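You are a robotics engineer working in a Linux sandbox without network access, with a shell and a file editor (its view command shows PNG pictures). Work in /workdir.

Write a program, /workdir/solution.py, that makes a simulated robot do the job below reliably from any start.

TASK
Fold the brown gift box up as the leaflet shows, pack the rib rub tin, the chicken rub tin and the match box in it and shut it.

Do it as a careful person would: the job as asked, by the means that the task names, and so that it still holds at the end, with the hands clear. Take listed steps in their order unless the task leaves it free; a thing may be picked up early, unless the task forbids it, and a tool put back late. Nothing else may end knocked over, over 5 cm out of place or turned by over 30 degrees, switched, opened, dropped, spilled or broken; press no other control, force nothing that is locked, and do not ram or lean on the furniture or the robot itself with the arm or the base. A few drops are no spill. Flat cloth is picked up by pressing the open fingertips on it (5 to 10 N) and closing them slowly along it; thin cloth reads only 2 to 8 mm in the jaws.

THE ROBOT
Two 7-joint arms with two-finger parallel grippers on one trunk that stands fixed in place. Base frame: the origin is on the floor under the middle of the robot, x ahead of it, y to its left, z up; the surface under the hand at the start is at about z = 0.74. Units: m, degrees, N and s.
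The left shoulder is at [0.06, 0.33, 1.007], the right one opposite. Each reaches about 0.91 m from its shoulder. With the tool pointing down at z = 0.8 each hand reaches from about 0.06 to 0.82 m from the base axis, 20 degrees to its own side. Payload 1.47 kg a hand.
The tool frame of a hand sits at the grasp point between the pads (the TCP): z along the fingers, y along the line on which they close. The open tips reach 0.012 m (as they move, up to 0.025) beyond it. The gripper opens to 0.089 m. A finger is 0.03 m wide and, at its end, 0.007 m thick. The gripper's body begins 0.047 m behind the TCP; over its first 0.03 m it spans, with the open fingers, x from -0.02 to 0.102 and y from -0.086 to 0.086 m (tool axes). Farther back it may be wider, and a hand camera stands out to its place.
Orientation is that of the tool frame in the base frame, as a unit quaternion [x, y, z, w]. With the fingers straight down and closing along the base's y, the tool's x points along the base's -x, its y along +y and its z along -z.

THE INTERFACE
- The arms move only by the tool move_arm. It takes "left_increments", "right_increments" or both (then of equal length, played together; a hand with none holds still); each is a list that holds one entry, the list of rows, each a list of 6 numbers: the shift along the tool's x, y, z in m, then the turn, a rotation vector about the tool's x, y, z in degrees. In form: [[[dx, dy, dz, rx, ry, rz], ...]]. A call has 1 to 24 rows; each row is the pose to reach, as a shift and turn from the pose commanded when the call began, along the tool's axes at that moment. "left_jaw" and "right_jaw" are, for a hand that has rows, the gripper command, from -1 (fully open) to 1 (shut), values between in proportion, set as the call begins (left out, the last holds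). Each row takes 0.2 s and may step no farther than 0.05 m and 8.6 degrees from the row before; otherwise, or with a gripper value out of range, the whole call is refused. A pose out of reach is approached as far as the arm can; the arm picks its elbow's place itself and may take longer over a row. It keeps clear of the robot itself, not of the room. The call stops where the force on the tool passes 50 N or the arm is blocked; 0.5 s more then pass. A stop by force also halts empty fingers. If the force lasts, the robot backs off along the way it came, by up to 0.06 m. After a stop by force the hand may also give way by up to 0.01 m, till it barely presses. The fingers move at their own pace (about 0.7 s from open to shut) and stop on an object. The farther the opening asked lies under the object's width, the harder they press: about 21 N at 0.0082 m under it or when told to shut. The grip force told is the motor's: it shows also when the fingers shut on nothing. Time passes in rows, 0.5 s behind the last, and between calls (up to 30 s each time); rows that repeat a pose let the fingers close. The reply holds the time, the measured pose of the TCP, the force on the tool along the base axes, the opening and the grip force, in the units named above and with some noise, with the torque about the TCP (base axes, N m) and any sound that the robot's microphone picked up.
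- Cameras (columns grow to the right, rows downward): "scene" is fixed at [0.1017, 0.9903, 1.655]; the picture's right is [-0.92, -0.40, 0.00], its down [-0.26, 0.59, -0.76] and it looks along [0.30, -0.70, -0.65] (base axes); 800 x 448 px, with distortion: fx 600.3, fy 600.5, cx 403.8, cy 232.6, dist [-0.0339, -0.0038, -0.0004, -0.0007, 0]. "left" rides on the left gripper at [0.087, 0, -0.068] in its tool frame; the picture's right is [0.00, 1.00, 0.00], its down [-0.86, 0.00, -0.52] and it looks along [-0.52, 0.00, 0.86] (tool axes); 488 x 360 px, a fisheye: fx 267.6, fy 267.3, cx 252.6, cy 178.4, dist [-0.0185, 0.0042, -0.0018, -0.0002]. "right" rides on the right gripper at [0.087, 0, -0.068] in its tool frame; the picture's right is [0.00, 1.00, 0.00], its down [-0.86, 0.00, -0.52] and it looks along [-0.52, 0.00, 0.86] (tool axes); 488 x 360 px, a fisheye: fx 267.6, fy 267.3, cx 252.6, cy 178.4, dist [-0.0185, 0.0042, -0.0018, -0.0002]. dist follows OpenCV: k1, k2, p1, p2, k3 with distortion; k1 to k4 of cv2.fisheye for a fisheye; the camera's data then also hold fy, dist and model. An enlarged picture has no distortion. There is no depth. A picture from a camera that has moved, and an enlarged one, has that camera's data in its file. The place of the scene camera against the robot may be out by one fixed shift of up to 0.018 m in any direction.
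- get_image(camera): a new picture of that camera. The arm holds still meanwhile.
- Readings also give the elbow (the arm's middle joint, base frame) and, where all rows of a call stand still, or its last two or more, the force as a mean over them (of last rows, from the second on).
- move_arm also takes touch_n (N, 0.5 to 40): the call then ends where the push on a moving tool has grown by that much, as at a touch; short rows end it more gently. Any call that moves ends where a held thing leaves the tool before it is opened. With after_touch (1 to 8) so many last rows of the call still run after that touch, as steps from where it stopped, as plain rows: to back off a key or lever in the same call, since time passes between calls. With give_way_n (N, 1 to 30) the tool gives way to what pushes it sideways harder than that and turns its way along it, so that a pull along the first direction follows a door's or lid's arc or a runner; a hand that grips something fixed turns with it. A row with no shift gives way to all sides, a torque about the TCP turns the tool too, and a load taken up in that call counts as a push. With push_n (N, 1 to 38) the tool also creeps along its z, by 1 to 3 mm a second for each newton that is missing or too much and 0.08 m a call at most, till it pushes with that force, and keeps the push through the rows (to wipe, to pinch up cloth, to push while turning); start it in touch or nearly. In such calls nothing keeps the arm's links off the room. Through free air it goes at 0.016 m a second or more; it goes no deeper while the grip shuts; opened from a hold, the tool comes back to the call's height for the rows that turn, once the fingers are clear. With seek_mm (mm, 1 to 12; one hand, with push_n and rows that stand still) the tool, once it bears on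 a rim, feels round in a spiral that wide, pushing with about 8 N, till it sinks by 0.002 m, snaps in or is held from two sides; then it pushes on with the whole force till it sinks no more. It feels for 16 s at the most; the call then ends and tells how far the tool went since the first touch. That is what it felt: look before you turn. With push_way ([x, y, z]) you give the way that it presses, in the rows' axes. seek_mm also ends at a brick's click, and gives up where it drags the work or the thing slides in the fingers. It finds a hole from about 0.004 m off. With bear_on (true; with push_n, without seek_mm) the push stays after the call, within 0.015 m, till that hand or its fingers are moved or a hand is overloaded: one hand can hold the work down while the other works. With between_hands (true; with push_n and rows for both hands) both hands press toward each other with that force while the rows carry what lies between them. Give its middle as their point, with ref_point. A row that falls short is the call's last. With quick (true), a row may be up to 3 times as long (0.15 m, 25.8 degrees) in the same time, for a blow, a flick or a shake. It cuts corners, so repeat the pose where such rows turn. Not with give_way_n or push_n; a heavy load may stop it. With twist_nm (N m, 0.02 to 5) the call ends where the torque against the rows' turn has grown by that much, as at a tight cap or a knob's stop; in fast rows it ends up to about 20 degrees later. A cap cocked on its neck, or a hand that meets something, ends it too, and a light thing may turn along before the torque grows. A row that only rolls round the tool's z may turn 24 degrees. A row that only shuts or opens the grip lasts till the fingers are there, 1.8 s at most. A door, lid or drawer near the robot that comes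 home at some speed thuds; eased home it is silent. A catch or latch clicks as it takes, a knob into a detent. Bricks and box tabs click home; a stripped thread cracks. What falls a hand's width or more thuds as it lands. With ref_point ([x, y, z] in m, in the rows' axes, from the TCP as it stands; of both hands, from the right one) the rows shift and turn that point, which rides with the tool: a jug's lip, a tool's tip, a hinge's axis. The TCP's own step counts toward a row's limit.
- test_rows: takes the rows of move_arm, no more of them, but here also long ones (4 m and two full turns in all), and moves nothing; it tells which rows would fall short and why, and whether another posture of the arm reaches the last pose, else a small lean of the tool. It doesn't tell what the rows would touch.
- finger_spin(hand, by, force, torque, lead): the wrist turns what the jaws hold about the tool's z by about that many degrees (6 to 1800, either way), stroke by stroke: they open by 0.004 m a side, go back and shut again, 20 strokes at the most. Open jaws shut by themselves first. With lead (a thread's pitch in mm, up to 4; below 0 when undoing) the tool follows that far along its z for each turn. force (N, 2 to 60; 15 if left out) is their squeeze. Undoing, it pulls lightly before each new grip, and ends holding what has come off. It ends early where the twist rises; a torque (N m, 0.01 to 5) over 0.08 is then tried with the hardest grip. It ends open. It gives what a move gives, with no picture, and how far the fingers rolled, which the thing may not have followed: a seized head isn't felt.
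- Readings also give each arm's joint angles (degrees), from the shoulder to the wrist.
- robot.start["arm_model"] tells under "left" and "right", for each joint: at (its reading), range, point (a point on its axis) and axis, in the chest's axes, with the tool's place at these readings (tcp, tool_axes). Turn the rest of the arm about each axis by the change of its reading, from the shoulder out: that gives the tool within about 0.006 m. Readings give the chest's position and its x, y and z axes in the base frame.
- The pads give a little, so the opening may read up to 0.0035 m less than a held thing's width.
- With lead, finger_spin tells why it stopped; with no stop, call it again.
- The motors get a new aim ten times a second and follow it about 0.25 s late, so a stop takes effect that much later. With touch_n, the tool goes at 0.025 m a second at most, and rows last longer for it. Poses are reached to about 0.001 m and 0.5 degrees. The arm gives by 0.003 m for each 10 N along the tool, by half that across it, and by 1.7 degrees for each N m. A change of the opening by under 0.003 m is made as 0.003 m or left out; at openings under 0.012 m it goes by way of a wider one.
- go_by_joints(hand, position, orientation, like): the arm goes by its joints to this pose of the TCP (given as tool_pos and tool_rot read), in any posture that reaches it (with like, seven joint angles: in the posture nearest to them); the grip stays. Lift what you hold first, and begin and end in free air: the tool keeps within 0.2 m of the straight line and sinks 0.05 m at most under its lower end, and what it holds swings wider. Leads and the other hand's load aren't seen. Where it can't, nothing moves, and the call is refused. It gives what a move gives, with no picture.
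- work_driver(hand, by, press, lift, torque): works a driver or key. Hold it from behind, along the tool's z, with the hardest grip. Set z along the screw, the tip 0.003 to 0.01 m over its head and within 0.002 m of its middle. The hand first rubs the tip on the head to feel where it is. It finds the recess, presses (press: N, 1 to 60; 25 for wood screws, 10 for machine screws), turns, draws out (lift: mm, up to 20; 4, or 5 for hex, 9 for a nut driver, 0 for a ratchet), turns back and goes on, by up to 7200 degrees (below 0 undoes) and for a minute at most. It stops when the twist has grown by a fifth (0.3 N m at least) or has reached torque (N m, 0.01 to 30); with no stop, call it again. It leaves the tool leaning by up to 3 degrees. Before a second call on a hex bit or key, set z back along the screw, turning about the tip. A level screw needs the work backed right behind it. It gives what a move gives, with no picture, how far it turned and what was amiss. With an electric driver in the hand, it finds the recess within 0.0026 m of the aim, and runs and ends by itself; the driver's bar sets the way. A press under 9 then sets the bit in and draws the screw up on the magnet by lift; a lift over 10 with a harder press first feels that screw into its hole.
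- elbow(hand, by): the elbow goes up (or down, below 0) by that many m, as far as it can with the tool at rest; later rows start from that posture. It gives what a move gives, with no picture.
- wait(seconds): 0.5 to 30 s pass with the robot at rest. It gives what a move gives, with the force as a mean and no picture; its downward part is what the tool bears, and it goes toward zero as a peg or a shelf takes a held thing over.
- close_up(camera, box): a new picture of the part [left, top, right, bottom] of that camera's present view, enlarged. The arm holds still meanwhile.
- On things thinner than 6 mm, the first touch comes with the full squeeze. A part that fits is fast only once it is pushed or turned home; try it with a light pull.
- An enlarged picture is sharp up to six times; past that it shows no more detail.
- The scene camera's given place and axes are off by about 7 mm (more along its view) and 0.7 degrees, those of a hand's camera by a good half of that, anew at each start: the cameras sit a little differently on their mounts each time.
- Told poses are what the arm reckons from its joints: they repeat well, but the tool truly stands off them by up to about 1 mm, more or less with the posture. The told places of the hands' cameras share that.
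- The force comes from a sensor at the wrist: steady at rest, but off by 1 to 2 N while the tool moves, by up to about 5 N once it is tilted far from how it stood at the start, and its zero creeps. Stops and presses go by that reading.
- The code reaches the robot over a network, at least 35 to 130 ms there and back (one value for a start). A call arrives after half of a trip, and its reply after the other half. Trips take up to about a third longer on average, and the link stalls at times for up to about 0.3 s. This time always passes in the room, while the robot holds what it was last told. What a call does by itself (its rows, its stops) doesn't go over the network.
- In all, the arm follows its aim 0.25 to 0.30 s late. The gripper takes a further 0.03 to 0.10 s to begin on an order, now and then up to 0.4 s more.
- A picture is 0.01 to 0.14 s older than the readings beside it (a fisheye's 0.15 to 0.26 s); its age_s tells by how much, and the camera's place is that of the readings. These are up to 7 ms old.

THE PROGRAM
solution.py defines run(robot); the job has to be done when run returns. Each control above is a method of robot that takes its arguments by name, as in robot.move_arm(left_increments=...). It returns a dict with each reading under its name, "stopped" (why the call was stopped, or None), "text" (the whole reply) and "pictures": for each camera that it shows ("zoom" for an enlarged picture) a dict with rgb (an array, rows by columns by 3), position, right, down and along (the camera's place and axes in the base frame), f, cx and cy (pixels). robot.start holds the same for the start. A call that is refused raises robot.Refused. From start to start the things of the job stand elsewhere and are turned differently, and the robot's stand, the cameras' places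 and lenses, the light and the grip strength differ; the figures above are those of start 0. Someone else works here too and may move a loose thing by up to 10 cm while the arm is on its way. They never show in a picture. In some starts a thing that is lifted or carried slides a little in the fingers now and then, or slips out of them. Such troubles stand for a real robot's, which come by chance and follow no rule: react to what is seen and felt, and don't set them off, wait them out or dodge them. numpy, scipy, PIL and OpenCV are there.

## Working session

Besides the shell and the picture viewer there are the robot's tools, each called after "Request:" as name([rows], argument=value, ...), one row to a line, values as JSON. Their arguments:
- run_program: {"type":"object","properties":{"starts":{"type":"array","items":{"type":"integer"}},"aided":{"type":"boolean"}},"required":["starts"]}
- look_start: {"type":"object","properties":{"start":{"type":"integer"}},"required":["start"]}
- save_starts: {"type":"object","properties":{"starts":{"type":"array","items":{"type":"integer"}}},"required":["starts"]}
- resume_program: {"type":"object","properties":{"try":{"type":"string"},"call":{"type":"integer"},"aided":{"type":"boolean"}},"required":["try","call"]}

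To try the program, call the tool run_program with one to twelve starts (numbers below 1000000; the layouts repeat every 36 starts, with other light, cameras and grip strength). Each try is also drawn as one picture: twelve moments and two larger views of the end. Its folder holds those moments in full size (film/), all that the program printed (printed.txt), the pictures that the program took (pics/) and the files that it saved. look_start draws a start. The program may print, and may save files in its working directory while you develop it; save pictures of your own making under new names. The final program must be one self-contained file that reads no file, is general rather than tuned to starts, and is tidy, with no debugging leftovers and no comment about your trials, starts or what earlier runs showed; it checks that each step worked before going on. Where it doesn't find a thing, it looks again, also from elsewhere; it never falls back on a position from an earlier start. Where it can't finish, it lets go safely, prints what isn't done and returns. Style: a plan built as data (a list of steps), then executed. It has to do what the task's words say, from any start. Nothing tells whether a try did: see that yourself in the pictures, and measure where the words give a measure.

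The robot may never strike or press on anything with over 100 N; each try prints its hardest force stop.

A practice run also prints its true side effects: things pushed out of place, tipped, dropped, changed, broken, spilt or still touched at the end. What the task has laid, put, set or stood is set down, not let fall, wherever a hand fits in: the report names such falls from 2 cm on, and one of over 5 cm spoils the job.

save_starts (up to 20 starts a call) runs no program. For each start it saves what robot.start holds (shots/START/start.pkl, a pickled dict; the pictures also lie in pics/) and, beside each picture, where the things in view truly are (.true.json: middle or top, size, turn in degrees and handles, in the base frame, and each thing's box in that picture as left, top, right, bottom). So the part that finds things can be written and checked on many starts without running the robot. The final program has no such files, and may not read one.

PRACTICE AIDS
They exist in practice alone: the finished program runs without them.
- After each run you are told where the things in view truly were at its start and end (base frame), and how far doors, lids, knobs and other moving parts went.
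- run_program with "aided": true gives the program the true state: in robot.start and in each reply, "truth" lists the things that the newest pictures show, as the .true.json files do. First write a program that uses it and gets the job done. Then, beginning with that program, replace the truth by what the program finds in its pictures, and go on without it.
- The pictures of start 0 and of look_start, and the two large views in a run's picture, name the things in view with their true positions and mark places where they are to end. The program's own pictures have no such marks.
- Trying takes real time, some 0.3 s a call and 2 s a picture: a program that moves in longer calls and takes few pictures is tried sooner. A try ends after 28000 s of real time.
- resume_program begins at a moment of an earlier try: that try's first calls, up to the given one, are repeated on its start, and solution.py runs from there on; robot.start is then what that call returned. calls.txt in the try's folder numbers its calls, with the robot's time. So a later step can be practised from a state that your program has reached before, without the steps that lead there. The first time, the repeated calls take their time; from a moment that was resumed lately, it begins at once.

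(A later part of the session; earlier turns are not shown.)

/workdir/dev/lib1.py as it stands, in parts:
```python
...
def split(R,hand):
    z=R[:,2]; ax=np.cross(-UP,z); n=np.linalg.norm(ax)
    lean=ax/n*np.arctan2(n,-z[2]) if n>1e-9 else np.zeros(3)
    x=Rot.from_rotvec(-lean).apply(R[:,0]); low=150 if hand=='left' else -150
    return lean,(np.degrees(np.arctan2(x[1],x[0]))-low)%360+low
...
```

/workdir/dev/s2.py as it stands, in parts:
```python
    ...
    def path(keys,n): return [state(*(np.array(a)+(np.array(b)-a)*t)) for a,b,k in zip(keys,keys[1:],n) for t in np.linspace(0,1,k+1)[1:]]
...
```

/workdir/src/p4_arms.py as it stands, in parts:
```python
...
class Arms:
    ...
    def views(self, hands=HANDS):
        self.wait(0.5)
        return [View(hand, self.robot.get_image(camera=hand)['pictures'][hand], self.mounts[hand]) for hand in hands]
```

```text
truly, at the start (base frame, m): brown gift box middle [0.463, 0.106, 0.741], turned -99.0 degrees; rib rub tin middle [0.361, -0.317, 0.748], turned 57.0 degrees; brown gift box inside top [0.467, 0.106, 0.743], turned -99.0 degrees; chicken rub tin middle [0.37, -0.195, 0.748], turned -33.0 degrees; match box middle [0.481, 0.466, 0.748], turned 59.0 degrees; brown gift box left inner wall middle [0.499, 0.328, 0.741], turned to 0.0 degrees (shut 90.0, open 0.0); brown gift box left wall top middle [0.493, 0.289, 0.741], turned to 0.0 degrees (shut 90.0, open 0.0); brown gift box left outer wall middle [0.487, 0.249, 0.741], turned to 0.0 degrees (shut 90.0, open 0.0); brown gift box left back ear middle [0.585, 0.223, 0.741], turned to 0.0 degrees (shut 90.0, open 0.0); brown gift box right inner wall middle [0.428, -0.115, 0.741], turned to 0.0 degrees (shut 90.0, open 0.0); brown gift box right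 wall top middle [0.434, -0.076, 0.741], turned to 0.0 degrees (shut 90.0, open 0.0); brown gift box right outer wall middle [0.44, -0.037, 0.741], turned to -0.0 degrees (shut 90.0, open 0.0); brown gift box right back ear middle [0.542, -0.043, 0.741], turned to 0.0 degrees (shut 90.0, open 0.0); brown gift box left front ear middle [0.385, 0.256, 0.741], turned to -0.0 degrees (shut 90.0, open 0.0); brown gift box right front ear middle [0.342, -0.011, 0.741], turned to -0.0 degrees (shut 90.0, open 0.0); brown gift box left lid wing middle [0.686, 0.197, 0.741], turned to 0.0 degrees (shut 90.0, open 0.0)
truly, at the end (base frame, m): brown gift box right wall top middle [0.473, -0.106, 0.815], turned to 88.0 degrees (shut 90.0, open 0.0); brown gift box left wall top middle [0.473, 0.105, 0.815], turned to 88.0 degrees (shut 90.0, open 0.0); brown gift box right lid wing middle [0.473, -0.098, 0.786], turned to 89.2 degrees (shut 90.0, open 0.0); brown gift box right outer wall middle [0.473, -0.109, 0.778], turned to 89.6 degrees (shut 90.0, open 0.0); brown gift box left lid wing middle [0.473, 0.097, 0.786], turned to 89.2 degrees (shut 90.0, open 0.0); brown gift box left outer wall middle [0.473, 0.108, 0.778], turned to 89.6 degrees (shut 90.0, open 0.0); brown gift box right inner wall middle [0.473, -0.102, 0.779], turned to 91.4 degrees (shut 90.0, open 0.0); brown gift box left inner wall middle [0.473, 0.101, 0.779], turned to 91.5 degrees (shut 90.0, open 0.0); brown gift box tuck flap middle [0.409, 0.0, 0.779], turned to 89.9 degrees (shut 90.0, open 0.0); brown gift box front wall middle [0.406, 0.0, 0.778], turned to 89.3 degrees (shut 90.0, open 0.0); brown gift box lid middle [0.473, -0.001, 0.814], turned to 89.8 degrees (shut 90.0, open 0.0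); brown gift box back wall middle [0.539, -0.001, 0.778], turned to 91.0 degrees (shut 90.0, open 0.0)
truly, parts that move: brown gift box left inner wall turns from 90 (shut) to 0 (open) degrees: 0 at the start, 0 to 108.5 on the way, 91.5 at the end; brown gift box left wall top turns from 90 (shut) to 0 (open) degrees: 0 at the start, 0 to 99.6 on the way, 88 at the end; brown gift box left outer wall turns from 90 (shut) to 0 (open) degrees: 0 at the start, -0.3 to 90.3 on the way, 89.6 at the end; brown gift box left back ear turns from 90 (shut) to 0 (open) degrees: 0 at the start, -3.1 to 165.5 on the way, 89.6 at the end; brown gift box right inner wall turns from 90 (shut) to 0 (open) degrees: 0 at the start, 0 to 109.4 on the way, 91.4 at the end; brown gift box right wall top turns from 90 (shut) to 0 (open) degrees: 0 at the start, 0 to 99.9 on the way, 88 at the end; brown gift box right outer wall turns from 90 (shut) to 0 (open) degrees: -0 at the start, -1 to 90.3 on the way, 89.6 at the end; brown gift box right back ear turns from 90 (shut) to 0 (open) degrees: 0 at the start, -1.1 to 169.9 on the way, 89.6 at the end
The box is folded, packed and shut.

start 231: the program ran to its end; ended at 875 s after 505 calls; force stops 1, the hardest at 50 N; side effects: none; picture: runs/075_start231/film.png
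truly, at the start (base frame, m): brown gift box middle [0.505, 0.045, 0.741], turned -58.0 degrees; rib rub tin middle [0.494, -0.285, 0.748], turned 120.0 degrees; brown gift box inside top [0.509, 0.047, 0.743], turned -58.0 degrees; chicken rub tin middle [0.824, -0.176, 0.748], turned 63.0 degrees; match box middle [0.474, 0.388, 0.748], turned -152.0 degrees; brown gift box left lid wing middle [0.614, 0.259, 0.741], turned to 0.0 degrees (shut 90.0, open 0.0); brown gift box lid middle [0.679, 0.153, 0.741], turned to -0.0 degrees (shut 90.0, open 0.0); brown gift box left back ear middle [0.52, 0.214, 0.741], turned to 0.0 degrees (shut 90.0, open 0.0); brown gift box right front ear middle [0.49, -0.123, 0.741], turned to -0.0 degrees (shut 90.0, open 0.0); brown gift box back wall middle [0.593, 0.1, 0.741], turned to -0.0 degrees (shut 90.0, open 0.0); brown gift box tuck flap middle [0.762, 0.205, 0.741], turned to -0.0 degrees (shut 90.0, open 0.0); brown gift box right inner wall middle [0.624, -0.145, 0.741], turned to 0.0 degrees (shut 90.0, open 0.0); brown gift box right wall top middle [0.603, -0.112, 0.741], turned to 0.0 degrees (shut 90.0, open 0.0); brown gift box right outer wall middle [0.582, -0.078, 0.741], turned to -0.0 degrees (shut 90.0, open 0.0); brown gift box left outer wall middle [0.429, 0.168, 0.741], turned to 0.0 degrees (shut 90.0, open 0.0); brown gift box left wall top middle [0.408, 0.202, 0.741], turned to 0.0 degrees (shut 90.0, open 0.0)
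truly, at the end (base frame, m): brown gift box middle [0.493, 0.001, 0.745], turned -88.0 degrees; rib rub tin middle [0.496, -0.44, 0.748], turned 120.0 degrees; brown gift box inside top [0.497, 0.001, 0.747], turned -88.0 degrees; chicken rub tin middle [0.672, -0.414, 0.748], turned 61.0 degrees; match box middle [0.473, 0.452, 0.748], turned -152.0 degrees; brown gift box left lid wing middle [0.581, 0.123, 0.886], turned to 7.4 degrees (shut 90.0, open 0.0); brown gift box right lid wing middle [0.591, -0.126, 0.877], turned to 0.7 degrees (shut 90.0, open 0.0); brown gift box left wall top middle [0.488, 0.146, 0.814], turned to -60.1 degrees (shut 90.0, open 0.0); brown gift box tuck flap middle [0.608, -0.004, 0.976], turned to 0.2 degrees (shut 90.0, open 0.0); brown gift box left inner wall middle [0.488, 0.149, 0.778], turned to -93.6 degrees (shut 90.0, open 0.0); brown gift box left outer wall middle [0.489, 0.126, 0.782], turned to 60.3 degrees (shut 90.0, open 0.0); brown gift box left front ear middle [0.439, 0.103, 0.792], turned to 89.3 degrees (shut 90.0, open 0.0); brown gift box left back ear middle [0.534, 0.108, 0.79], turned to 85.0 degrees (shut 90.0, open 0.0); brown gift box right front ear middle [0.446, -0.107, 0.785], turned to 90.4 degrees (shut 90.0, open 0.0); brown gift box lid middle [0.588, -0.001, 0.88], turned to -0.2 degrees (shut 90.0, open 0.0); brown gift box right back ear middle [0.54, -0.104, 0.782], turned to 90.1 degrees (shut 90.0, open 0.0)
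truly, parts that move: brown gift box left lid wing turns from 90 (shut) to 0 (open) degrees: 0 at the start, 0 to 33.8 on the way, 7.4 at the end; brown gift box lid turns from 90 (shut) to 0 (open) degrees: -0 at the start, -5.8 to 8 on the way, -0.2 at the end; brown gift box left back ear turns from 90 (shut) to 0 (open) degrees: 0 at the start, -4.5 to 165.4 on the way, 85 at the end; brown gift box right front ear turns from 90 (shut) to 0 (open) degrees: -0 at the start, -1 to 172 on the way, 90.4 at the end; brown gift box back wall turns from 90 (shut) to 0 (open) degrees: -0 at the start, -0 to 89.6 on the way, 78.2 at the end; brown gift box tuck flap turns from 90 (shut) to 0 (open) degrees: -0 at the start, -0 to 0.4 on the way, 0.2 at the end; brown gift box right inner wall turns from 90 (shut) to 0 (open) degrees: 0 at the start, 0 to 2 on the way, 0.4 at the end; brown gift box right wall top turns from 90 (shut) to 0 (open) degrees: 0 at the start, 0 to 2.1 on the way, 0.4 at the end
Could not raise the back wall: the left hand did not get hold of the lid's wing.
Could not roll the left side wall in: the walls do not stand upright.
Could not roll the left side wall in: the arm was stopped in row 2 (left hand): the force on the tool passed its limit at 50 N (the readings are from after the stop); the commanded pose is now the measured one.
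Could not roll the left side wall in: the side wall's tabs did not click home.
Could not roll the left side wall in: the side wall's tabs did not click home.
Could not roll the left side wall in: the side wall's tabs did not click home.
Could not roll the left side wall in: the side wall's tabs did not click home.
Not done: roll the left side wall in; roll the right side wall in; pack the rib rub tin; pack the chicken rub tin; pack the match box; crease the tuck flap; fold the lid's right wing; fold the lid's left wing; tuck the flap in; press the lid shut.

start 232: the program ran to its end; ended at 651 s after 373 calls; force stops 0; side effects: none; picture: runs/075_start232/film.png
truly, at the start (base frame, m): brown gift box middle [0.553, 0.165, 0.741], turned -140.0 degrees; rib rub tin middle [0.526, -0.279, 0.748], turned 72.0 degrees; brown gift box inside top [0.555, 0.162, 0.743], turned -140.0 degrees; chicken rub tin middle [0.47, -0.149, 0.748], turned -178.0 degrees; match box middle [0.446, 0.414, 0.748], turned -86.0 degrees; brown gift box front wall middle [0.487, 0.244, 0.741], turned to 0.0 degrees (shut 90.0, open 0.0); brown gift box left front ear middle [0.591, 0.33, 0.741], turned to -0.0 degrees (shut 90.0, open 0.0); brown gift box right inner wall middle [0.381, 0.021, 0.741], turned to 0.0 degrees (shut 90.0, open 0.0); brown gift box right wall top middle [0.411, 0.046, 0.741], turned to 0.0 degrees (shut 90.0, open 0.0); brown gift box right back ear middle [0.515, 0.0, 0.741], turned to 0.0 degrees (shut 90.0, open 0.0); brown gift box right outer wall middle [0.442, 0.072, 0.741], turned to 0.0 degrees (shut 90.0, open 0.0); brown gift box left outer wall middle [0.664, 0.258, 0.741], turned to 0.0 degrees (shut 90.0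, open 0.0); brown gift box right front ear middle [0.384, 0.156, 0.741], turned to -0.0 degrees (shut 90.0, open 0.0); brown gift box left wall top middle [0.694, 0.284, 0.741], turned to 0.0 degrees (shut 90.0, open 0.0); brown gift box right lid wing middle [0.589, -0.072, 0.741], turned to 0.0 degrees (shut 90.0, open 0.0); brown gift box left inner wall middle [0.724, 0.309, 0.741], turned to 0.0 degrees (shut 90.0, open 0.0)
truly, at the end (base frame, m): brown gift box right wall top middle [0.475, -0.106, 0.815], turned to 87.3 degrees (shut 90.0, open 0.0); brown gift box left wall top middle [0.478, 0.105, 0.815], turned to 87.7 degrees (shut 90.0, open 0.0); brown gift box right lid wing middle [0.475, -0.098, 0.786], turned to 89.2 degrees (shut 90.0, open 0.0); brown gift box right outer wall middle [0.475, -0.109, 0.778], turned to 89.6 degrees (shut 90.0, open 0.0); brown gift box left lid wing middle [0.478, 0.097, 0.786], turned to 89.2 degrees (shut 90.0, open 0.0); brown gift box left outer wall middle [0.478, 0.108, 0.778], turned to 89.6 degrees (shut 90.0, open 0.0); brown gift box right inner wall middle [0.475, -0.102, 0.779], turned to 92.1 degrees (shut 90.0, open 0.0); brown gift box left inner wall middle [0.478, 0.101, 0.779], turned to 91.8 degrees (shut 90.0, open 0.0); brown gift box tuck flap middle [0.412, 0.0, 0.78], turned to 89.9 degrees (shut 90.0, open 0.0); brown gift box front wall middle [0.409, 0.0, 0.778], turned to 89.4 degrees (shut 90.0, open 0.0); brown gift box lid middle [0.477, -0.001, 0.814], turned to 89.7 degrees (shut 90.0, open 0.0); brown gift box back wall middle [0.542, -0.001, 0.778], turned to 90.9 degrees (shut 90.0, open 0.0)
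truly, parts that move: brown gift box front wall turns from 90 (shut) to 0 (open) degrees: 0 at the start, 0 to 91.6 on the way, 89.4 at the end; brown gift box left front ear turns from 90 (shut) to 0 (open) degrees: -0 at the start, -1 to 172 on the way, 89.6 at the end; brown gift box right inner wall turns from 90 (shut) to 0 (open) degrees: 0 at the start, 0 to 109.5 on the way, 92.1 at the end; brown gift box right wall top turns from 90 (shut) to 0 (open) degrees: 0 at the start, 0 to 99.6 on the way, 87.3 at the end; brown gift box right back ear turns from 90 (shut) to 0 (open) degrees: 0 at the start, -1.2 to 170.4 on the way, 89.6 at the end; brown gift box right outer wall turns from 90 (shut) to 0 (open) degrees: 0 at the start, 0 to 90.3 on the way, 89.6 at the end; brown gift box left outer wall turns from 90 (shut) to 0 (open) degrees: 0 at the start, -0.3 to 90.3 on the way, 89.6 at the end; brown gift box right front ear turns from 90 (shut) to 0 (open) degrees: -0 at the start, -1 to 172 on the way, 89.6 at the end
Could not pack the chicken rub tin: the right hand lost its hold.
The box is folded, packed and shut.

start 233: the program ran to its end; ended at 553 s after 337 calls; force stops 0; side effects: none; picture: runs/075_start233/film.png
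truly, at the start (base frame, m): brown gift box middle [0.43, 0.109, 0.741], turned -98.0 degrees; rib rub tin middle [0.622, -0.225, 0.748], turned 124.0 degrees; brown gift box inside top [0.434, 0.108, 0.743], turned -98.0 degrees; chicken rub tin middle [0.366, -0.256, 0.748], turned 42.0 degrees; match box middle [0.453, 0.474, 0.748], turned -131.0 degrees; brown gift box right inner wall middle [0.4, -0.114, 0.741], turned to 0.0 degrees (shut 90.0, open 0.0); brown gift box right wall top middle [0.405, -0.075, 0.741], turned to 0.0 degrees (shut 90.0, open 0.0); brown gift box right outer wall middle [0.41, -0.035, 0.741], turned to -0.0 degrees (shut 90.0, open 0.0); brown gift box left outer wall middle [0.449, 0.252, 0.741], turned to 0.0 degrees (shut 90.0, open 0.0); brown gift box left front ear middle [0.347, 0.256, 0.741], turned to -0.0 degrees (shut 90.0, open 0.0); brown gift box right front ear middle [0.311, -0.012, 0.741], turned to -0.0 degrees (shut 90.0, open 0.0); brown gift box left wall top middle [0.454, 0.292, 0.741], turned to 0.0 degrees (shut 90.0, open 0.0); brown gift box left inner wall middle [0.459, 0.331, 0.741], turned to 0.0 degrees (shut 90.0, open 0.0); brown gift box front wall middle [0.328, 0.122, 0.741], turned to 0.0 degrees (shut 90.0, open 0.0); brown gift box right back ear middle [0.513, -0.039, 0.741], turned to 0.0 degrees (shut 90.0, open 0.0); brown gift box left back ear middle [0.548, 0.229, 0.741], turned to 0.0 degrees (shut 90.0, open 0.0)
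truly, at the end (base frame, m): brown gift box left wall top middle [0.473, 0.108, 0.815], turned to 86.2 degrees (shut 90.0, open 0.0); brown gift box right wall top middle [0.475, -0.102, 0.815], turned to 87.1 degrees (shut 90.0, open 0.0); brown gift box left outer wall middle [0.473, 0.111, 0.778], turned to 89.6 degrees (shut 90.0, open 0.0); brown gift box left lid wing middle [0.473, 0.1, 0.785], turned to 89.2 degrees (shut 90.0, open 0.0); brown gift box left inner wall middle [0.473, 0.104, 0.779], turned to 93.2 degrees (shut 90.0, open 0.0); brown gift box right outer wall middle [0.475, -0.106, 0.778], turned to 89.6 degrees (shut 90.0, open 0.0); brown gift box right inner wall middle [0.474, -0.099, 0.779], turned to 92.3 degrees (shut 90.0, open 0.0); brown gift box front wall middle [0.407, 0.002, 0.778], turned to 89.3 degrees (shut 90.0, open 0.0); brown gift box lid middle [0.474, 0.003, 0.813], turned to 90.6 degrees (shut 90.0, open 0.0); brown gift box back wall middle [0.54, 0.003, 0.778], turned to 91.0 degrees (shut 90.0, open 0.0)
truly, parts that move: brown gift box right inner wall turns from 90 (shut) to 0 (open) degrees: 0 at the start, 0 to 108.7 on the way, 92.3 at the end; brown gift box right wall top turns from 90 (shut) to 0 (open) degrees: 0 at the start, 0 to 99.7 on the way, 87.1 at the end; brown gift box right outer wall turns from 90 (shut) to 0 (open) degrees: -0 at the start, -0.1 to 90.3 on the way, 89.6 at the end; brown gift box left outer wall turns from 90 (shut) to 0 (open) degrees: 0 at the start, -0.1 to 90.3 on the way, 89.6 at the end; brown gift box left front ear turns from 90 (shut) to 0 (open) degrees: -0 at the start, -1 to 172 on the way, 89.6 at the end; brown gift box right front ear turns from 90 (shut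) to 0 (open) degrees: -0 at the start, -1 to 172 on the way, 89.6 at the end; brown gift box left wall top turns from 90 (shut) to 0 (open) degrees: 0 at the start, 0 to 99.6 on the way, 86.2 at the end; brown gift box left inner wall turns from 90 (shut) to 0 (open) degrees: 0 at the start, 0 to 108.5 on the way, 93.2 at the end
The box is folded, packed and shut.

start 234: the program ran to its end; ended at 674 s after 386 calls; force stops 0; side effects: none; picture: runs/075_start234/film.png
truly, at the start (base frame, m): brown gift box middle [0.654, -0.082, 0.741], turned 56.0 degrees; rib rub tin middle [0.54, -0.448, 0.748], turned -176.0 degrees; brown gift box inside top [0.65, -0.079, 0.743], turned 56.0 degrees; chicken rub tin middle [0.798, -0.337, 0.748], turned -154.0 degrees; match box middle [0.562, 0.278, 0.748], turned 104.0 degrees; brown gift box tuck flap middle [0.402, 0.086, 0.741], turned to -0.0 degrees (shut 90.0, open 0.0); brown gift box lid middle [0.484, 0.032, 0.741], turned to 0.0 degrees (shut 90.0, open 0.0); brown gift box left lid wing middle [0.414, -0.072, 0.741], turned to 0.0 degrees (shut 90.0, open 0.0); brown gift box left inner wall middle [0.53, -0.268, 0.741], turned to 0.0 degrees (shut 90.0, open 0.0); brown gift box right lid wing middle [0.552, 0.136, 0.741], turned to 0.0 degrees (shut 90.0, open 0.0); brown gift box back wall middle [0.568, -0.025, 0.741], turned to -0.0 degrees (shut 90.0, open 0.0); brown gift box left back ear middle [0.494, -0.138, 0.741], turned to 0.0 degrees (shut 90.0, open 0.0); brown gift box left wall top middle [0.551, -0.236, 0.741], turned to 0.0 degrees (shut 90.0, open 0.0); brown gift box left outer wall middle [0.573, -0.202, 0.741], turned to 0.0 degrees (shut 90.0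, open 0.0); brown gift box right back ear middle [0.644, 0.087, 0.741], turned to 0.0 degrees (shut 90.0, open 0.0); brown gift box left front ear middle [0.664, -0.25, 0.741], turned to -0.0 degrees (shut 90.0, open 0.0)
truly, at the end (base frame, m): brown gift box right wall top middle [0.474, -0.106, 0.815], turned to 86.8 degrees (shut 90.0, open 0.0); brown gift box left wall top middle [0.473, 0.104, 0.815], turned to 87.9 degrees (shut 90.0, open 0.0); brown gift box right outer wall middle [0.474, -0.109, 0.778], turned to 89.6 degrees (shut 90.0, open 0.0); brown gift box right lid wing middle [0.474, -0.098, 0.786], turned to 89.2 degrees (shut 90.0, open 0.0); brown gift box left outer wall middle [0.473, 0.108, 0.778], turned to 89.6 degrees (shut 90.0, open 0.0); brown gift box left lid wing middle [0.473, 0.097, 0.786], turned to 89.2 degrees (shut 90.0, open 0.0); brown gift box right inner wall middle [0.474, -0.102, 0.779], turned to 92.6 degrees (shut 90.0, open 0.0); brown gift box left inner wall middle [0.473, 0.101, 0.779], turned to 91.6 degrees (shut 90.0, open 0.0); brown gift box front wall middle [0.407, -0.001, 0.778], turned to 89.3 degrees (shut 90.0, open 0.0); brown gift box lid middle [0.474, -0.001, 0.813], turned to 90.0 degrees (shut 90.0, open 0.0); brown gift box back wall middle [0.54, -0.001, 0.778], turned to 91.0 degrees (shut 90.0, open 0.0)
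truly, parts that move: brown gift box tuck flap turns from 90 (shut) to 0 (open) degrees: -0 at the start, -1 to 108.4 on the way, 89.7 at the end; brown gift box lid turns from 90 (shut) to 0 (open) degrees: 0 at the start, -6.3 to 90 on the way, 90 at the end; brown gift box left lid wing turns from 90 (shut) to 0 (open) degrees: 0 at the start, -0.8 to 164.5 on the way, 89.2 at the end; brown gift box left inner wall turns from 90 (shut) to 0 (open) degrees: 0 at the start, 0 to 108.7 on the way, 91.6 at the end; brown gift box right lid wing turns from 90 (shut) to 0 (open) degrees: 0 at the start, 0 to 170.6 on the way, 89.2 at the end; brown gift box back wall turns from 90 (shut) to 0 (open) degrees: -0 at the start, -0 to 91.1 on the way, 91 at the end; brown gift box left back ear turns from 90 (shut) to 0 (open) degrees: 0 at the start, -5.8 to 166.5 on the way, 89.6 at the end; brown gift box left wall top turns from 90 (shut) to 0 (open) degrees: 0 at the start, 0 to 99.5 on the way, 87.9 at the end
The box is folded, packed and shut.

start 235: the program ran to its end; ended at 773 s after 430 calls; force stops 0; side effects: none; picture: runs/075_start235/film.png
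truly, at the start (base frame, m): brown gift box middle [0.669, -0.027, 0.741], turned 51.0 degrees; rib rub tin middle [0.474, -0.326, 0.748], turned 133.0 degrees; brown gift box inside top [0.666, -0.025, 0.743], turned 51.0 degrees; chicken rub tin middle [0.701, -0.397, 0.748], turned 96.0 degrees; match box middle [0.729, 0.322, 0.748], turned -70.0 degrees; brown gift box lid middle [0.51, 0.101, 0.741], turned to -0.0 degrees (shut 90.0, open 0.0); brown gift box tuck flap middle [0.434, 0.162, 0.741], turned to -0.0 degrees (shut 90.0, open 0.0); brown gift box left lid wing middle [0.431, 0.004, 0.741], turned to 0.0 degrees (shut 90.0, open 0.0); brown gift box back wall middle [0.589, 0.037, 0.741], turned to -0.0 degrees (shut 90.0, open 0.0); brown gift box right lid wing middle [0.587, 0.198, 0.741], turned to 0.0 degrees (shut 90.0, open 0.0); brown gift box left back ear middle [0.505, -0.069, 0.741], turned to 0.0 degrees (shut 90.0, open 0.0); brown gift box left inner wall middle [0.529, -0.202, 0.741], turned to 0.0 degrees (shut 90.0, open 0.0); brown gift box right back ear middle [0.675, 0.142, 0.741], turned to 0.0 degrees (shut 90.0, open 0.0); brown gift box left wall top middle [0.553, -0.171, 0.741], turned to 0.0 degrees (shut 90.0, open 0.0); brown gift box left outer wall middle [0.578, -0.14, 0.741], turned to 0.0 degrees (shut 90.0, open 0.0); brown gift box right outer wall middle [0.76, 0.085, 0.741], turned to 0.0 degrees (shut 90.0, open 0.0)
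truly, at the end (base frame, m): brown gift box left wall top middle [0.496, 0.106, 0.815], turned to 87.8 degrees (shut 90.0, open 0.0); brown gift box right wall top middle [0.497, -0.104, 0.815], turned to 87.2 degrees (shut 90.0, open 0.0); brown gift box left outer wall middle [0.496, 0.109, 0.778], turned to 89.6 degrees (shut 90.0, open 0.0); brown gift box left lid wing middle [0.497, 0.098, 0.786], turned to 89.2 degrees (shut 90.0, open 0.0); brown gift box right outer wall middle [0.497, -0.108, 0.778], turned to 89.6 degrees (shut 90.0, open 0.0); brown gift box right lid wing middle [0.497, -0.097, 0.786], turned to 89.2 degrees (shut 90.0, open 0.0); brown gift box left inner wall middle [0.496, 0.102, 0.779], turned to 91.6 degrees (shut 90.0, open 0.0); brown gift box right inner wall middle [0.497, -0.101, 0.779], turned to 92.2 degrees (shut 90.0, open 0.0); brown gift box front wall middle [0.43, 0.001, 0.778], turned to 89.3 degrees (shut 90.0, open 0.0); brown gift box lid middle [0.497, 0.001, 0.813], turned to 90.1 degrees (shut 90.0, open 0.0); brown gift box back wall middle [0.563, 0.001, 0.778], turned to 91.0 degrees (shut 90.0, open 0.0)
truly, parts that move: brown gift box lid turns from 90 (shut) to 0 (open) degrees: -0 at the start, -5.7 to 90.1 on the way, 90.1 at the end; brown gift box tuck flap turns from 90 (shut) to 0 (open) degrees: -0 at the start, -1.1 to 108.7 on the way, 89.6 at the end; brown gift box left lid wing turns from 90 (shut) to 0 (open) degrees: 0 at the start, -0.1 to 163.6 on the way, 89.2 at the end; brown gift box back wall turns from 90 (shut) to 0 (open) degrees: -0 at the start, -0 to 91.1 on the way, 91 at the end; brown gift box right lid wing turns from 90 (shut) to 0 (open) degrees: 0 at the start, 0 to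 168.3 on the way, 89.2 at the end; brown gift box left back ear turns from 90 (shut) to 0 (open) degrees: 0 at the start, -4.8 to 165 on the way, 89.6 at the end; brown gift box left inner wall turns from 90 (shut) to 0 (open) degrees: 0 at the start, 0 to 109 on the way, 91.6 at the end; brown gift box right back ear turns from 90 (shut) to 0 (open) degrees: 0 at the start, -1.1 to 170.1 on the way, 89.6 at the end
Could not pack the chicken rub tin: the chicken rub tin is not at its end of the box.
The box is folded, packed and shut.
```

View /workdir/runs/075_start231/film.png

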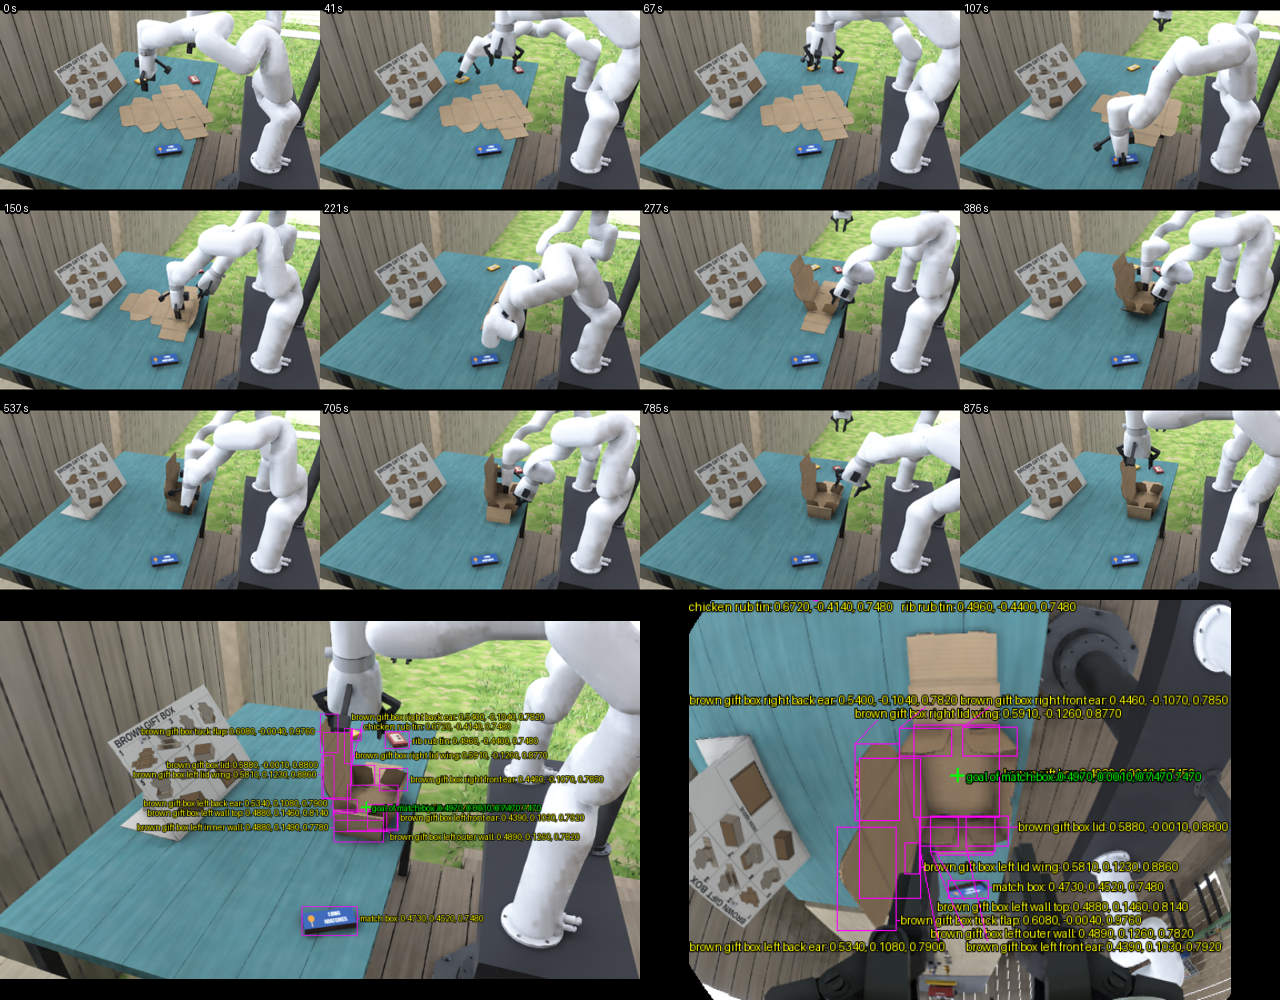

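```bash
cd /workdir && sed -n 795,1012p solution.py
```

```text
    def __init__(self, robot):
        self.arms = Arms(robot)
        self.edge = None
        self.box = BLANK
        self.items = {}
        self.held = None
        self.load = None
        self.views, self.looked = [], None
        self.lookouts = cycle(LOOKOUTS)

    @property
    def bench(self):
        """The box as it is now, at the place where both arms can work on it."""
        return self.box.laid((max(0.495, self.edge + 0.1), 0), SQUARE)

    # ------------------------------------------------------------ looking

    def watch_post(self, hand):
        """Where a hand is out of the way and its camera sees the box."""
        k = SIDE[hand]
        return Pose(self.bench.P(k * 258, -20, 367), rot((1, 0, 0), k * 15) @ down(-k * 90))

    def stand_by(self, *hands):
        for hand in hands:
            if not self.arms.aim[hand].near(self.watch_post(hand), 0.005, 2):
                self.arms.go(hand, self.watch_post(hand), 'watch')

    def look_round(self):
        """Pictures in all directions from high above the table, from another place than the last time."""
        arms, (ahead, aside) = self.arms, next(self.lookouts)

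        def above(hand, turn):
            return Pose(np.array([ahead, -SIDE[hand] * aside, TABLE + 0.34]), down(180 - SIDE[hand] * turn))

        arms.move({hand: [Pose(above(hand, 0).p, arms.aim[hand].R)] for hand in HANDS},
                  dict.fromkeys(HANDS, WIDE), free=True)
        for hand in HANDS:
            arms.go(hand, above(hand, 0), 'survey')
        views = arms.views()
        for turn in (0, 90, 180):
            arms.move({hand: [above(hand, turn + 22.5 * i) for i in range(1, 5)] for hand in HANDS}, turn=23)
            views += arms.views()
        return views

    def survey(self):
        views = self.look_round()
        found = fit(views, find_blank(views, find_edge(views)), 'card', calibrate=True)
        require(found.sound(300), 'the flat box is not in view')
        self.box, self.edge = found.thing, find_edge(views)
        for name in ITEMS:
            self.items[name] = find_item(views, name, GRID[..., 0] > self.edge)
            require(self.items[name], f'the {name} is not in view')

    def pictures(self):
        """Pictures from both hands: new ones, unless nothing has happened since the last."""
        if self.looked is not self.arms.reply:
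            self.views = self.arms.views()
            self.looked = self.arms.reply
        return self.views

    def look(self, *ways):
        """Finds the box anew; `ways` are other ways in which it may be folded by now."""
        found = find_box(self.pictures(), self.box, ways, self.edge)
        require(found, 'the box is not in view')
        self.box = found
        return found

    def search_box(self, ways):
        """With both hands free: finds the box, from other places too if need be."""
        found = find_box(self.pictures(), self.box, ways, self.edge)
        if not found:
            found = find_box(self.look_round(), self.box, ways, self.edge)
            self.stand_by(*HANDS)
        require(found, 'the box is not in view')
        self.box = found

    def confirm_fold(self, plate, angle):
        """Checks by looking that a plate has left the place where it stood unfolded."""
        self.box = self.box.bent({plate: angle})
        folded = self.look()
        if left_behind(self.pictures(), folded.bent({plate: 0}), folded, self.edge):
            self.box = folded.bent({plate: 0})
            raise Failed(f'the {plate} did not fold')

    def confirm_upright(self):
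        box = self.look({'front': 73}, {'back': 76})
        require(min(box.angle('front'), box.angle('back')) > 83, 'the walls do not stand upright')

    def confirm_still(self, before):
        require(np.linalg.norm(self.box.c - before.c) < 0.008, 'the box has slid in the jaws')

    def confirm_shut(self, angle, otherwise):
        """Checks that the lid is down so far and its flap inside, from where the flap would show against the table."""
        self.stand_by(*HANDS)
        self.arms.move({hand: [self.watch_post(hand).shifted((-0.17, 0, -0.1))] for hand in HANDS})
        box = self.look(*SHUTTING)
        require(box.angle('lid') > angle and box.angle('flap') > 78, otherwise)

    # ------------------------------------------------------------ holding and letting go

    def draw_back(self, *hands):
        """Lets go with these hands and takes them away."""
        arms = self.arms
        away = {hand: arms.aim[hand].back(0.08) for hand in hands if arms.aim[hand].p[2] < TABLE + 0.3}
        jaws = {hand: arms.opening(hand) + 0.028 for hand in away if 0.001 < arms.opening(hand) < 0.08}
        if jaws:
            arms.grip(jaws)
        aside = {hand: -SIDE[hand] * np.clip(0.25 + SIDE[hand] * pose.p[1], 0, 0.15) for hand, pose in away.items()}
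        if away:
            arms.move({hand: [pose, pose.shifted([0, aside[hand], 0.06])] for hand, pose in away.items()}, free=True)
        self.stand_by(*hands)

    def carried(self, hand, box):
        """The pose of a hand that holds the box, if the box is to lie like this."""
        turn, (p, R) = box.R @ self.box.R.T, self.arms.aim[hand]
        return Pose(box.c + turn @ (p - self.box.c), turn @ R)

    def strayed(self, distance, angle):
        box, bench = self.box, self.bench
        return box.angle('back') > 45 and not Pose(box.c, box.R).near(Pose(bench.c, bench.R), distance, angle)

    def slide_home(self, hand):
        """Slides the box with the hand that holds it back to its place, if it has strayed."""
        self.look()
        if self.strayed(0.012, 3):
            self.arms.move({hand: [self.carried(hand, self.bench)]}, step=0.012, turn=3)
            self.box = self.bench

    def take_hold(self, hand, pose, posture, what):
        """A hand comes from outside and above, and pinches the card; the other one then lets go."""
        arms = self.arms
        arms.go(hand, pose.back(0.11).shifted([0, -SIDE[hand] * 0.1 * abs(pose.R[2, 2]), 0.04]), posture)
        arms.move({hand: [pose.back(0.06), pose]}, {hand: 0.045}, step=0.03, free=True)
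        arms.grip({hand: 0})
        arms.has(hand, PINCHED, 0.0012, what)
        self.draw_back(OTHER[hand])

    def hold_front(self, hand):
        self.draw_back(OTHER[hand])
        self.take_hold(hand, on_front(self.look(), hand), 'front', 'the front wall')
        self.slide_home(hand)

    def hold_flap(self, hand):
        self.take_hold(hand, on_flap(self.look(), hand), 'flap', 'the tuck flap')
        self.slide_home(hand)

    def hold_ears(self, hand):
        """A hand pinches both ears of its side and presses them on the floor, which keeps both walls upright."""
        arms, k, helper = self.arms, SIDE[hand], OTHER[hand]
        self.hold(Job.hold_front, helper)
        box = self.look().bent({f'{hand} front ear': 90, f'{hand} back ear': 90})
        R = rot(box.V(1, 0, 0), 1) @ pointing(-UP, box.V(0, -1, 0))

        def on_ear(wall, along):
            return tip(box.bent(back=wall).P(k * (104.8 + along), 70.6, on=f'{hand} back ear'), R, PINCHED)

        def front(wall):
            return on_front(box.bent(front=wall), helper)

        # The back wall is set upright by its ear alone first, so that the two ears come close enough together.
        lean = min(box.angle('back'), 86)
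        first = on_ear(lean, 52)
        arms.go(hand, first.shifted(box.V(k * 0.01, -0.02, 0.15)), 'ears')
        arms.move({hand: [first.shifted(UP * 0.07), first]}, {hand: 0.055}, step=0.03, free=True)
        arms.grip({hand: 0})
        arms.has(hand, PINCHED, 0.0012, 'the back ear')
        arms.move({hand: [on_ear(a, 52) for a in [*steps(lean, 90, 4), 90, 90]]})
        arms.move({hand: [on_ear(90, 52)] * 3 + [on_ear(80, 67.5)], helper: [front(78)]}, {hand: 0.04}, step=0.008)
        arms.grip({hand: 0})
        arms.has(hand, PINCHED, 0.0012, 'the ears')
        arms.move({hand: [on_ear(a, 66.5) for a in (83, 86, 88, 90)], helper: [front(a) for a in (83, 86, 88, 90)]})
        # With its ear right on the floor a wall leans inward, into the side wall's way, so the hand rises a little.
        arms.move({hand: [on_ear(90, 66.5).shifted(-UP * 0.008)] * 3})
        arms.move({hand: [arms.aim[hand].shifted(UP * (arms.pose(hand).p[2] + 0.002 - arms.aim[hand].p[2]))] * 2})
        self.box = box.bent(front=90, back=90)
        self.draw_back(helper)
        self.confirm_upright()

    def hold_side(self, hand):
        """A hand pinches a finished side wall."""
        arms = self.arms
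        if arms.aim[hand].p[2] > TABLE + 0.1:
            box = self.look()
            arms.go(hand, over_side(box, hand, 110, 150, 0, 0.04), 'side')
            arms.move({hand: [over_side(box, hand, 85, 110, 0, 0.04), over_side(box, hand, 85, 40, 0, 0.04)]},
                      {hand: 0.04}, step=0.02, free=True)
        arms.move({hand: [over_side(self.box, hand, 100, 40, 0, WALL)] * 3}, {hand: 0})
        arms.has(hand, WALL, 0.002, 'the side wall')
        self.draw_back(OTHER[hand])
        self.slide_home(hand)

    def stand_free(self, *ways):
        """Both hands let go and stand by, and the box is at its place."""
        self.draw_back(*HANDS)
        self.search_box(ways)
        if self.strayed(0.015, 5) and self.box.angle('lid') < 60:
            take_hold = self.hold_flap if self.box.angle('flap') > 30 else self.hold_front
            take_hold('left')
            self.draw_back('left')

    def hold(self, how, *details):
        """Sees to it that the box is held in this way."""
        if self.held != (how, *details):
            how(self, *details)
            self.held = (how, *details)

    def recover(self, ways):
        """After a mishap: what is still carried is set down and the hands let go, the one that holds the box last."""
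        if self.load and self.load.hand in self.arms.holding:
            self.put_back(*self.load)
        holders = self.held[1:] if self.held else ()
        self.load = self.held = None
        self.arms.holding.clear()
        self.draw_back(*(OTHER[hand] for hand in holders))
        if self.edge is not None:
            self.stand_free(*ways)
```

```bash
cd /workdir && sed -n 720,745p solution.py; sed -n 1114,1222p solution.py; sed -n 1478,1545p solution.py
```

```text
def rolling(side):
    """The ways in which a side wall may stand, from flat to rolled in."""
    stages = ((0, 0, 0), (20, 0, 0), (45, 3, 3), (47, 20, 8), (49, 53, 18), (50, 15, 60), (50, 50, 55),
              (70, 55, 70), (90, 90, 90))
    return [dict(zip((f'{side} outer', f'{side} top', f'{side} inner'), stage)) for stage in stages]


def on_front(box, hand='right'):
    return box.pinch('front', SIDE[hand] * 72, -111.5, (0, 1), (-SIDE[hand], 0))


def on_wing(box):
    return box.pinch('left wing', -132, 210, (1, 0), (0, -1))


def on_flap(box, hand):
    return box.pinch('flap', SIDE[hand] * 68, 305, (-SIDE[hand], -0.47), (0, -1))


def over_side(box, hand, x, z, lean, opening=0.0):
    """The pose with the inner finger's pad ending at this place by a side wall, the hand leaning outward."""
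    k = SIDE[hand]
    R = rot(box.V(0, 1, 0), k * lean) @ rot(box.V(1, 0, 0), 3) @ pointing(-UP, box.V(0, 1, 0))
    return pad(box.P(k * x, -42, z + 2.5), R, opening, box.V(-k, 0, 0))


    def raise_back(self):
        """The right hand tips the blank, so that the left one can pinch the lid's wing and bend the back wall by it."""
        arms, box, bench = self.arms, self.box, self.bench
        halfway = np.clip(0.44, self.edge + 0.09, self.edge + 0.15), box.c[1]

        def state(tilt, back, lid, front, way):
            place = [np.interp(way, [0, 0.5, 1], [box.c[i], halfway[i], bench.c[i]]) for i in (0, 1)]
            level = box.laid(place, box.yaw + wrap(SQUARE - box.yaw) * way)
            return level.bent(front=71 + front, back=back, lid=lid).swung((0, 0, 0), (0, 1, 0), tilt).grounded()

        def lead(keys, counts):
            states = [state(*key) for key in tween(keys, counts)]
            self.box = states[-1]
            arms.move({'left': list(map(on_wing, states)), 'right': list(map(on_front, states))})

        first = max(0, box.angle('back'))
        start, upright, creased = (13 * (first < 25), first, 0, 0, 0.5), (0, 85, 0, 0, 1), (0, 143, -13, -14, 1)
        self.box = state(0, first, 0, 0, 0.5)
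        arms.move({'right': [on_front(state(*key)) for key in tween([(0, first, 0, 0, 0), start], [6])]})
        wing = on_wing(state(*start))
        arms.go('left', wing.back(0.08).shifted(UP * 0.1), 'wing' if first < 45 else 'lid')
        arms.move({'left': [wing.back(0.06), wing]}, {'left': 0.05}, step=0.025)
        arms.grip({'left': 0})
        arms.has('left', PINCHED, 0.0012, "the lid's wing")
        rising = [key for key in [(11, 15, 6, 6, 0.5), (0, 50, 4, 6, 0.5)] if key[1] > first]
        lead([start, *rising, upright], [4, 7, 8][2 - len(rising):])
        lead([upright, creased], [9])
        arms.wait(11)
        lead([creased, upright], [9])
        self.box = self.box.bent(back=76)
        self.draw_back('left')

    def fold_ear(self, hand, wall):
        """The shut fingers push an ear round till it lies flat on its wall; it springs back to a right angle."""
        arms, box, ear = self.arms, self.look(), f'{hand} {wall} ear'
        k, out = SIDE[hand], 1 if wall == 'back' else -1
        slant, swing, roll = (25, 17, 0.3) if wall == 'back' else (35, 4, 0)
        along = pointing(box.V(-k * cos(slant), -out * sin(slant), 0, wall), box.V(0, out * roll, 1, wall))

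        def behind(angle, gap=0, height=24):
            R = rot(box.V(0, 1, 0, wall), -k * np.interp(angle, [90, 140], [0, swing])) @ along
            bent = box.bent({ear: angle})
            gap += np.abs(R.T @ bent.V(0, 0, 1, ear)) @ (16, 6.3, 0)
            return tip(bent.P(k * (146.8 - 8 * sin(angle)), out * (66.5 + height), -gap, ear), R)

        start, end = behind(0, 10, 38), behind(70, 4)
        arms.go(hand, start.back(0.07).shifted(UP * 0.11), f'{wall} ear')
        arms.move({hand: [start.back(0.06), start]}, {hand: 0}, free=True)
        arms.move({hand: [behind(0, 0, 32), *map(behind, np.linspace(15, 178, 12)), behind(178)]})
        arms.move({hand: [*(behind(a, 4) for a in steps(178, 70, 18)),
                          end.back(0.07).shifted(UP * 0.05), end.back(0.09).shifted(UP * 0.1)]})
        self.stand_by(hand)
        self.confirm_fold(ear, 89)
        self.confirm_still(box)

    def raise_side(self, hand):
        """The holding hand tips the box, so that a finger gets under the side wall and can push it upright."""
        arms, box, k, holder = self.arms, self.box, SIDE[hand], OTHER[hand]
        level, half, full = (self.carried(holder, box.swung((-k * 108.2, 0, 0), (0, 1, 0), -k * tilt))
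                             for tilt in (0, 5, 11))
        under = over_side(box, hand, 238, 12, 50)
        outside = under.shifted(box.V(k * 0.06, 0, 0.004))
        arms.go(hand, outside.shifted(UP * 0.13), 'side')
        arms.move({hand: [outside.shifted(UP * 0.065), outside], holder: [half, full]}, {hand: 0})
        arms.move({hand: [under]}, step=0.02)
        arc = [over_side(box, hand, 108.2 + r * cos(a) + 10 * sin(a), 1.4 + r * sin(a) - 14 * cos(a), lean)
               for a, r, lean in tween([(12, 130, 50), (92, 118, 35)], [11])]
        arms.move({hand: [under, under, *arc], holder: [half, level]})
        self.box = box.bent({f'{hand} outer': 86, f'{hand} top': 6, f'{hand} inner': 6})
        self.confirm_upright()
        self.confirm_still(box)

    def roll_side(self, hand):
        """Raises a side wall and rolls it over the ears into the box, till its tabs click home."""
        arms, box = self.arms, self.look()

        def fingers(opening, *places):
            return {hand: [over_side(box, hand, *place, opening) for place in places]}, {hand: opening}

        def seat(opening, x):
            """The jaws squeeze the wall together and open again, and the palm presses the tabs into their slots."""
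            arms.move(*fingers(0.04, (74, 8, 0), (74, 8, 0)), step=0.01)
            arms.move(*fingers(0.03, (81, 8, 0)))
            arms.move(*fingers(0.02, (91, 8, 0)))
            arms.move({hand: [over_side(box, hand, 100, 8, 0, WALL)] * 3}, {hand: 0})
            require(WALL - 0.002 < arms.opening(hand) < 0.035, 'the side wall did not go into the box')
            arms.move(*fingers(opening, (x, 14, 0)))
            arms.press(hand, [arms.aim[hand]] * 8, 15)
            if arms.clicks < 2:
                arms.press(hand, [arms.aim[hand]] * 8, 30)

        arms.clicks = 0
        if box.angle(f'{hand} top') + box.angle(f'{hand} inner') < 45:
            self.raise_side(hand)
            way = (92, 120, 33), (73, 104, 30), (62, 79, 30), (64, 58, 20)
        else:
            arms.go(hand, over_side(box, hand, 190, 180, 57, 0.06), 'side')
            way = (190, 133, 57), (114, 84, 57), (80, 92, 48), (62, 92, 38), (58, 79, 30), (56, 62, 22)
        arms.move(*fingers(0.06, *way, (66, 45, 12)), step=0.012)
        arms.move(*fingers(0.04, (74, 36, 5)), step=0.01)
        # Where the inner wall swings away from its slots, the inner finger stays by it.
        for opening, x in (0.07, 70), (0.0135, 100.5), (0.0135, 102):
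            if arms.clicks < 2:
                seat(opening, x)
        arms.move(*fingers(0.07, (70, 40, 0)), free=True)
        self.box = box.bent(rolling(hand)[-1], **{f'{hand} {wall} ear': 90 for wall in ('front', 'back')})
        require(arms.clicks >= 2, "the side wall's tabs did not click home")

    # ------------------------------------------------------------ the things that go into the box
# A step: what it does, by which action, how the box is held for it, how the box may be folded if it fails,
# and which earlier steps are done over if it keeps failing.
Step = namedtuple('Step', 'what action details hold ways needs', defaults=((), None, (), ()))
FREE = (Job.stand_free,)
EARS = {side: [Step(f'fold the {side} {wall} ear in', Job.fold_ear, (side, wall), (Job.hold_front, OTHER[side]))
               for wall in ('back', 'front')] for side in HANDS}

PLAN = [
    Step('find the box and the things to pack', Job.survey),
    Step("bring the blank to the table's edge", Job.bring_to_edge),
    Step('raise the front wall', Job.raise_front),
    Step('raise the back wall', Job.raise_back, hold=(Job.hold_front, 'right'), ways=RISING),
    *EARS['left'],
    *EARS['right'],
    Step('roll the left side wall in', Job.roll_side, ('left',), (Job.hold_ears, 'right'), rolling('left'),
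         EARS['right']),
    Step('roll the right side wall in', Job.roll_side, ('right',), (Job.hold_side, 'left'), rolling('right')),
    Step('pack the rib rub tin', Job.pack, ('rib rub tin', 26, 60), FREE),
    Step('pack the chicken rub tin', Job.pack, ('chicken rub tin', -26, -60), FREE),
    Step('pack the match box', Job.pack, ('match box', 0, 0), FREE),
    Step('crease the tuck flap', Job.crease_flap, hold=(Job.hold_flap, 'left')),
    Step("fold the lid's right wing", Job.fold_wing, ('right',), (Job.hold_flap, 'left')),
    Step("fold the lid's left wing", Job.fold_wing, ('left',), (Job.hold_flap, 'right')),
    Step('tuck the flap in', Job.tuck, hold=FREE, ways=SHUTTING),
    Step('press the lid shut', Job.press_lid),
]
TRIES = 6


def carry_out(job, step):
    """Does one step, anew if it goes wrong; gives whether it is done."""
    for again in range(TRIES):
        try:
            if again:
                job.recover(step.ways)
            for part in [*step.needs, step] if again == 2 else [step]:
                if part.hold:
                    job.hold(*part.hold)
                part.action(job, *part.details)
            return True
        except Failed as trouble:
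            print(f'Could not {step.what}: {trouble}.')
    with suppress(Failed):
        job.recover(step.ways)
    return False


def run(robot):
    job = Job(robot)
    for number, step in enumerate(PLAN):
        if not carry_out(job, step):
            print('Not done:', '; '.join(left.what for left in PLAN[number:]) + '.')
            return
    print('The box is folded, packed and shut.')
```

```bash
cd /workdir && cat > dev/seq.py <<'EOF'
"""seq.py RUN_DIR t0 t1 : hand camera pictures between two times, with call numbers"""
import sys,glob,os,cv2,numpy as np
d,t0,t1=sys.argv[1],float(sys.argv[2]),float(sys.argv[3])
calls=[l.split() for l in open(d+'/calls.txt') if l.strip() and l.split()[0].isdigit()]
gi=[(int(c[0]),float(c[1])) for c in calls if c[3]=='get_image']
pics=[p for p in sorted(glob.glob(d+'/pics/*_left.png')+glob.glob(d+'/pics/*_right.png')) if not os.path.basename(p).startswith('000')]
assert len(gi)==len(pics),(len(gi),len(pics))
tiles=[]
for (n,t),p in zip(gi,pics):
    if t0<=t<=t1:
        im=cv2.imread(p); cv2.putText(im,f'{n} {t:.0f}s {os.path.basename(p)[:-4]}',(10,25),0,.7,(0,255,255),2); tiles.append(im)
while len(tiles)%4: tiles.append(np.zeros_like(tiles[0]))
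cv2.imwrite('/tmp/seq.png',np.vstack([np.hstack(tiles[i:i+4]) for i in range(0,len(tiles),4)]))
EOF
awk '$2>=340 && $2<=500' runs/075_start231/calls.txt | awk '{printf "%s:%s:%s ", $1,$2,substr($4,1,3)}'; python3 dev/seq.py runs/075_start231 350 450
```

```text
201:343.8:go_ 202:345.4:mov 203:346.8:mov 204:350.1:mov 205:351.2:wai 206:351.3:get 207:351.4:get 208:353.3:mov 209:356.3:go_ 210:358.3:mov 211:360.2:mov 212:366.1:go_ 213:367.2:wai 214:367.4:get 215:367.5:get 216:371.8:go_ 217:373.9:mov 218:375.1:mov 219:376.2:wai 220:376.3:get 221:376.5:get 222:382.1:go_ 223:384.1:mov 224:385.5:mov 225:387.6:mov 226:390.0:mov 227:391.3:mov 228:392.8:mov 229:394.0:mov 230:395.1:mov 231:396.1:mov 232:398.7:mov 233:403.5:go_ 234:404.6:wai 235:404.7:get 236:404.9:get 237:408.7:go_ 238:413.7:mov 239:415.1:mov 240:416.5:mov 241:417.9:mov 242:419.2:mov 243:420.4:mov 244:422.1:mov 245:424.3:mov 246:426.6:mov 247:427.6:mov 248:428.8:mov 249:430.6:mov 250:433.0:go_ 251:434.1:mov 252:435.9:mov 253:441.9:go_ 254:443.0:wai 255:443.1:get 256:443.3:get 257:447.6:go_ 258:449.6:mov 259:450.8:mov 260:451.9:wai 261:452.1:get 262:452.2:get 263:455.4:go_ 264:457.0:mov 265:460.4:mov 266:463.3:mov 267:465.4:go_ 268:466.5:wai 269:466.6:get 270:466.8:get 271:470.6:go_ 272:472.2:mov 273:475.7:mov 274:478.5:mov 275:482.2:go_ 276:483.3:wai 277:483.4:get 278:483.6:get 279:489.2:go_ 280:491.2:mov 281:492.5:mov 282:494.9:mov 283:497.4:mov 284:498.6:mov 285:500.0:mov 
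```

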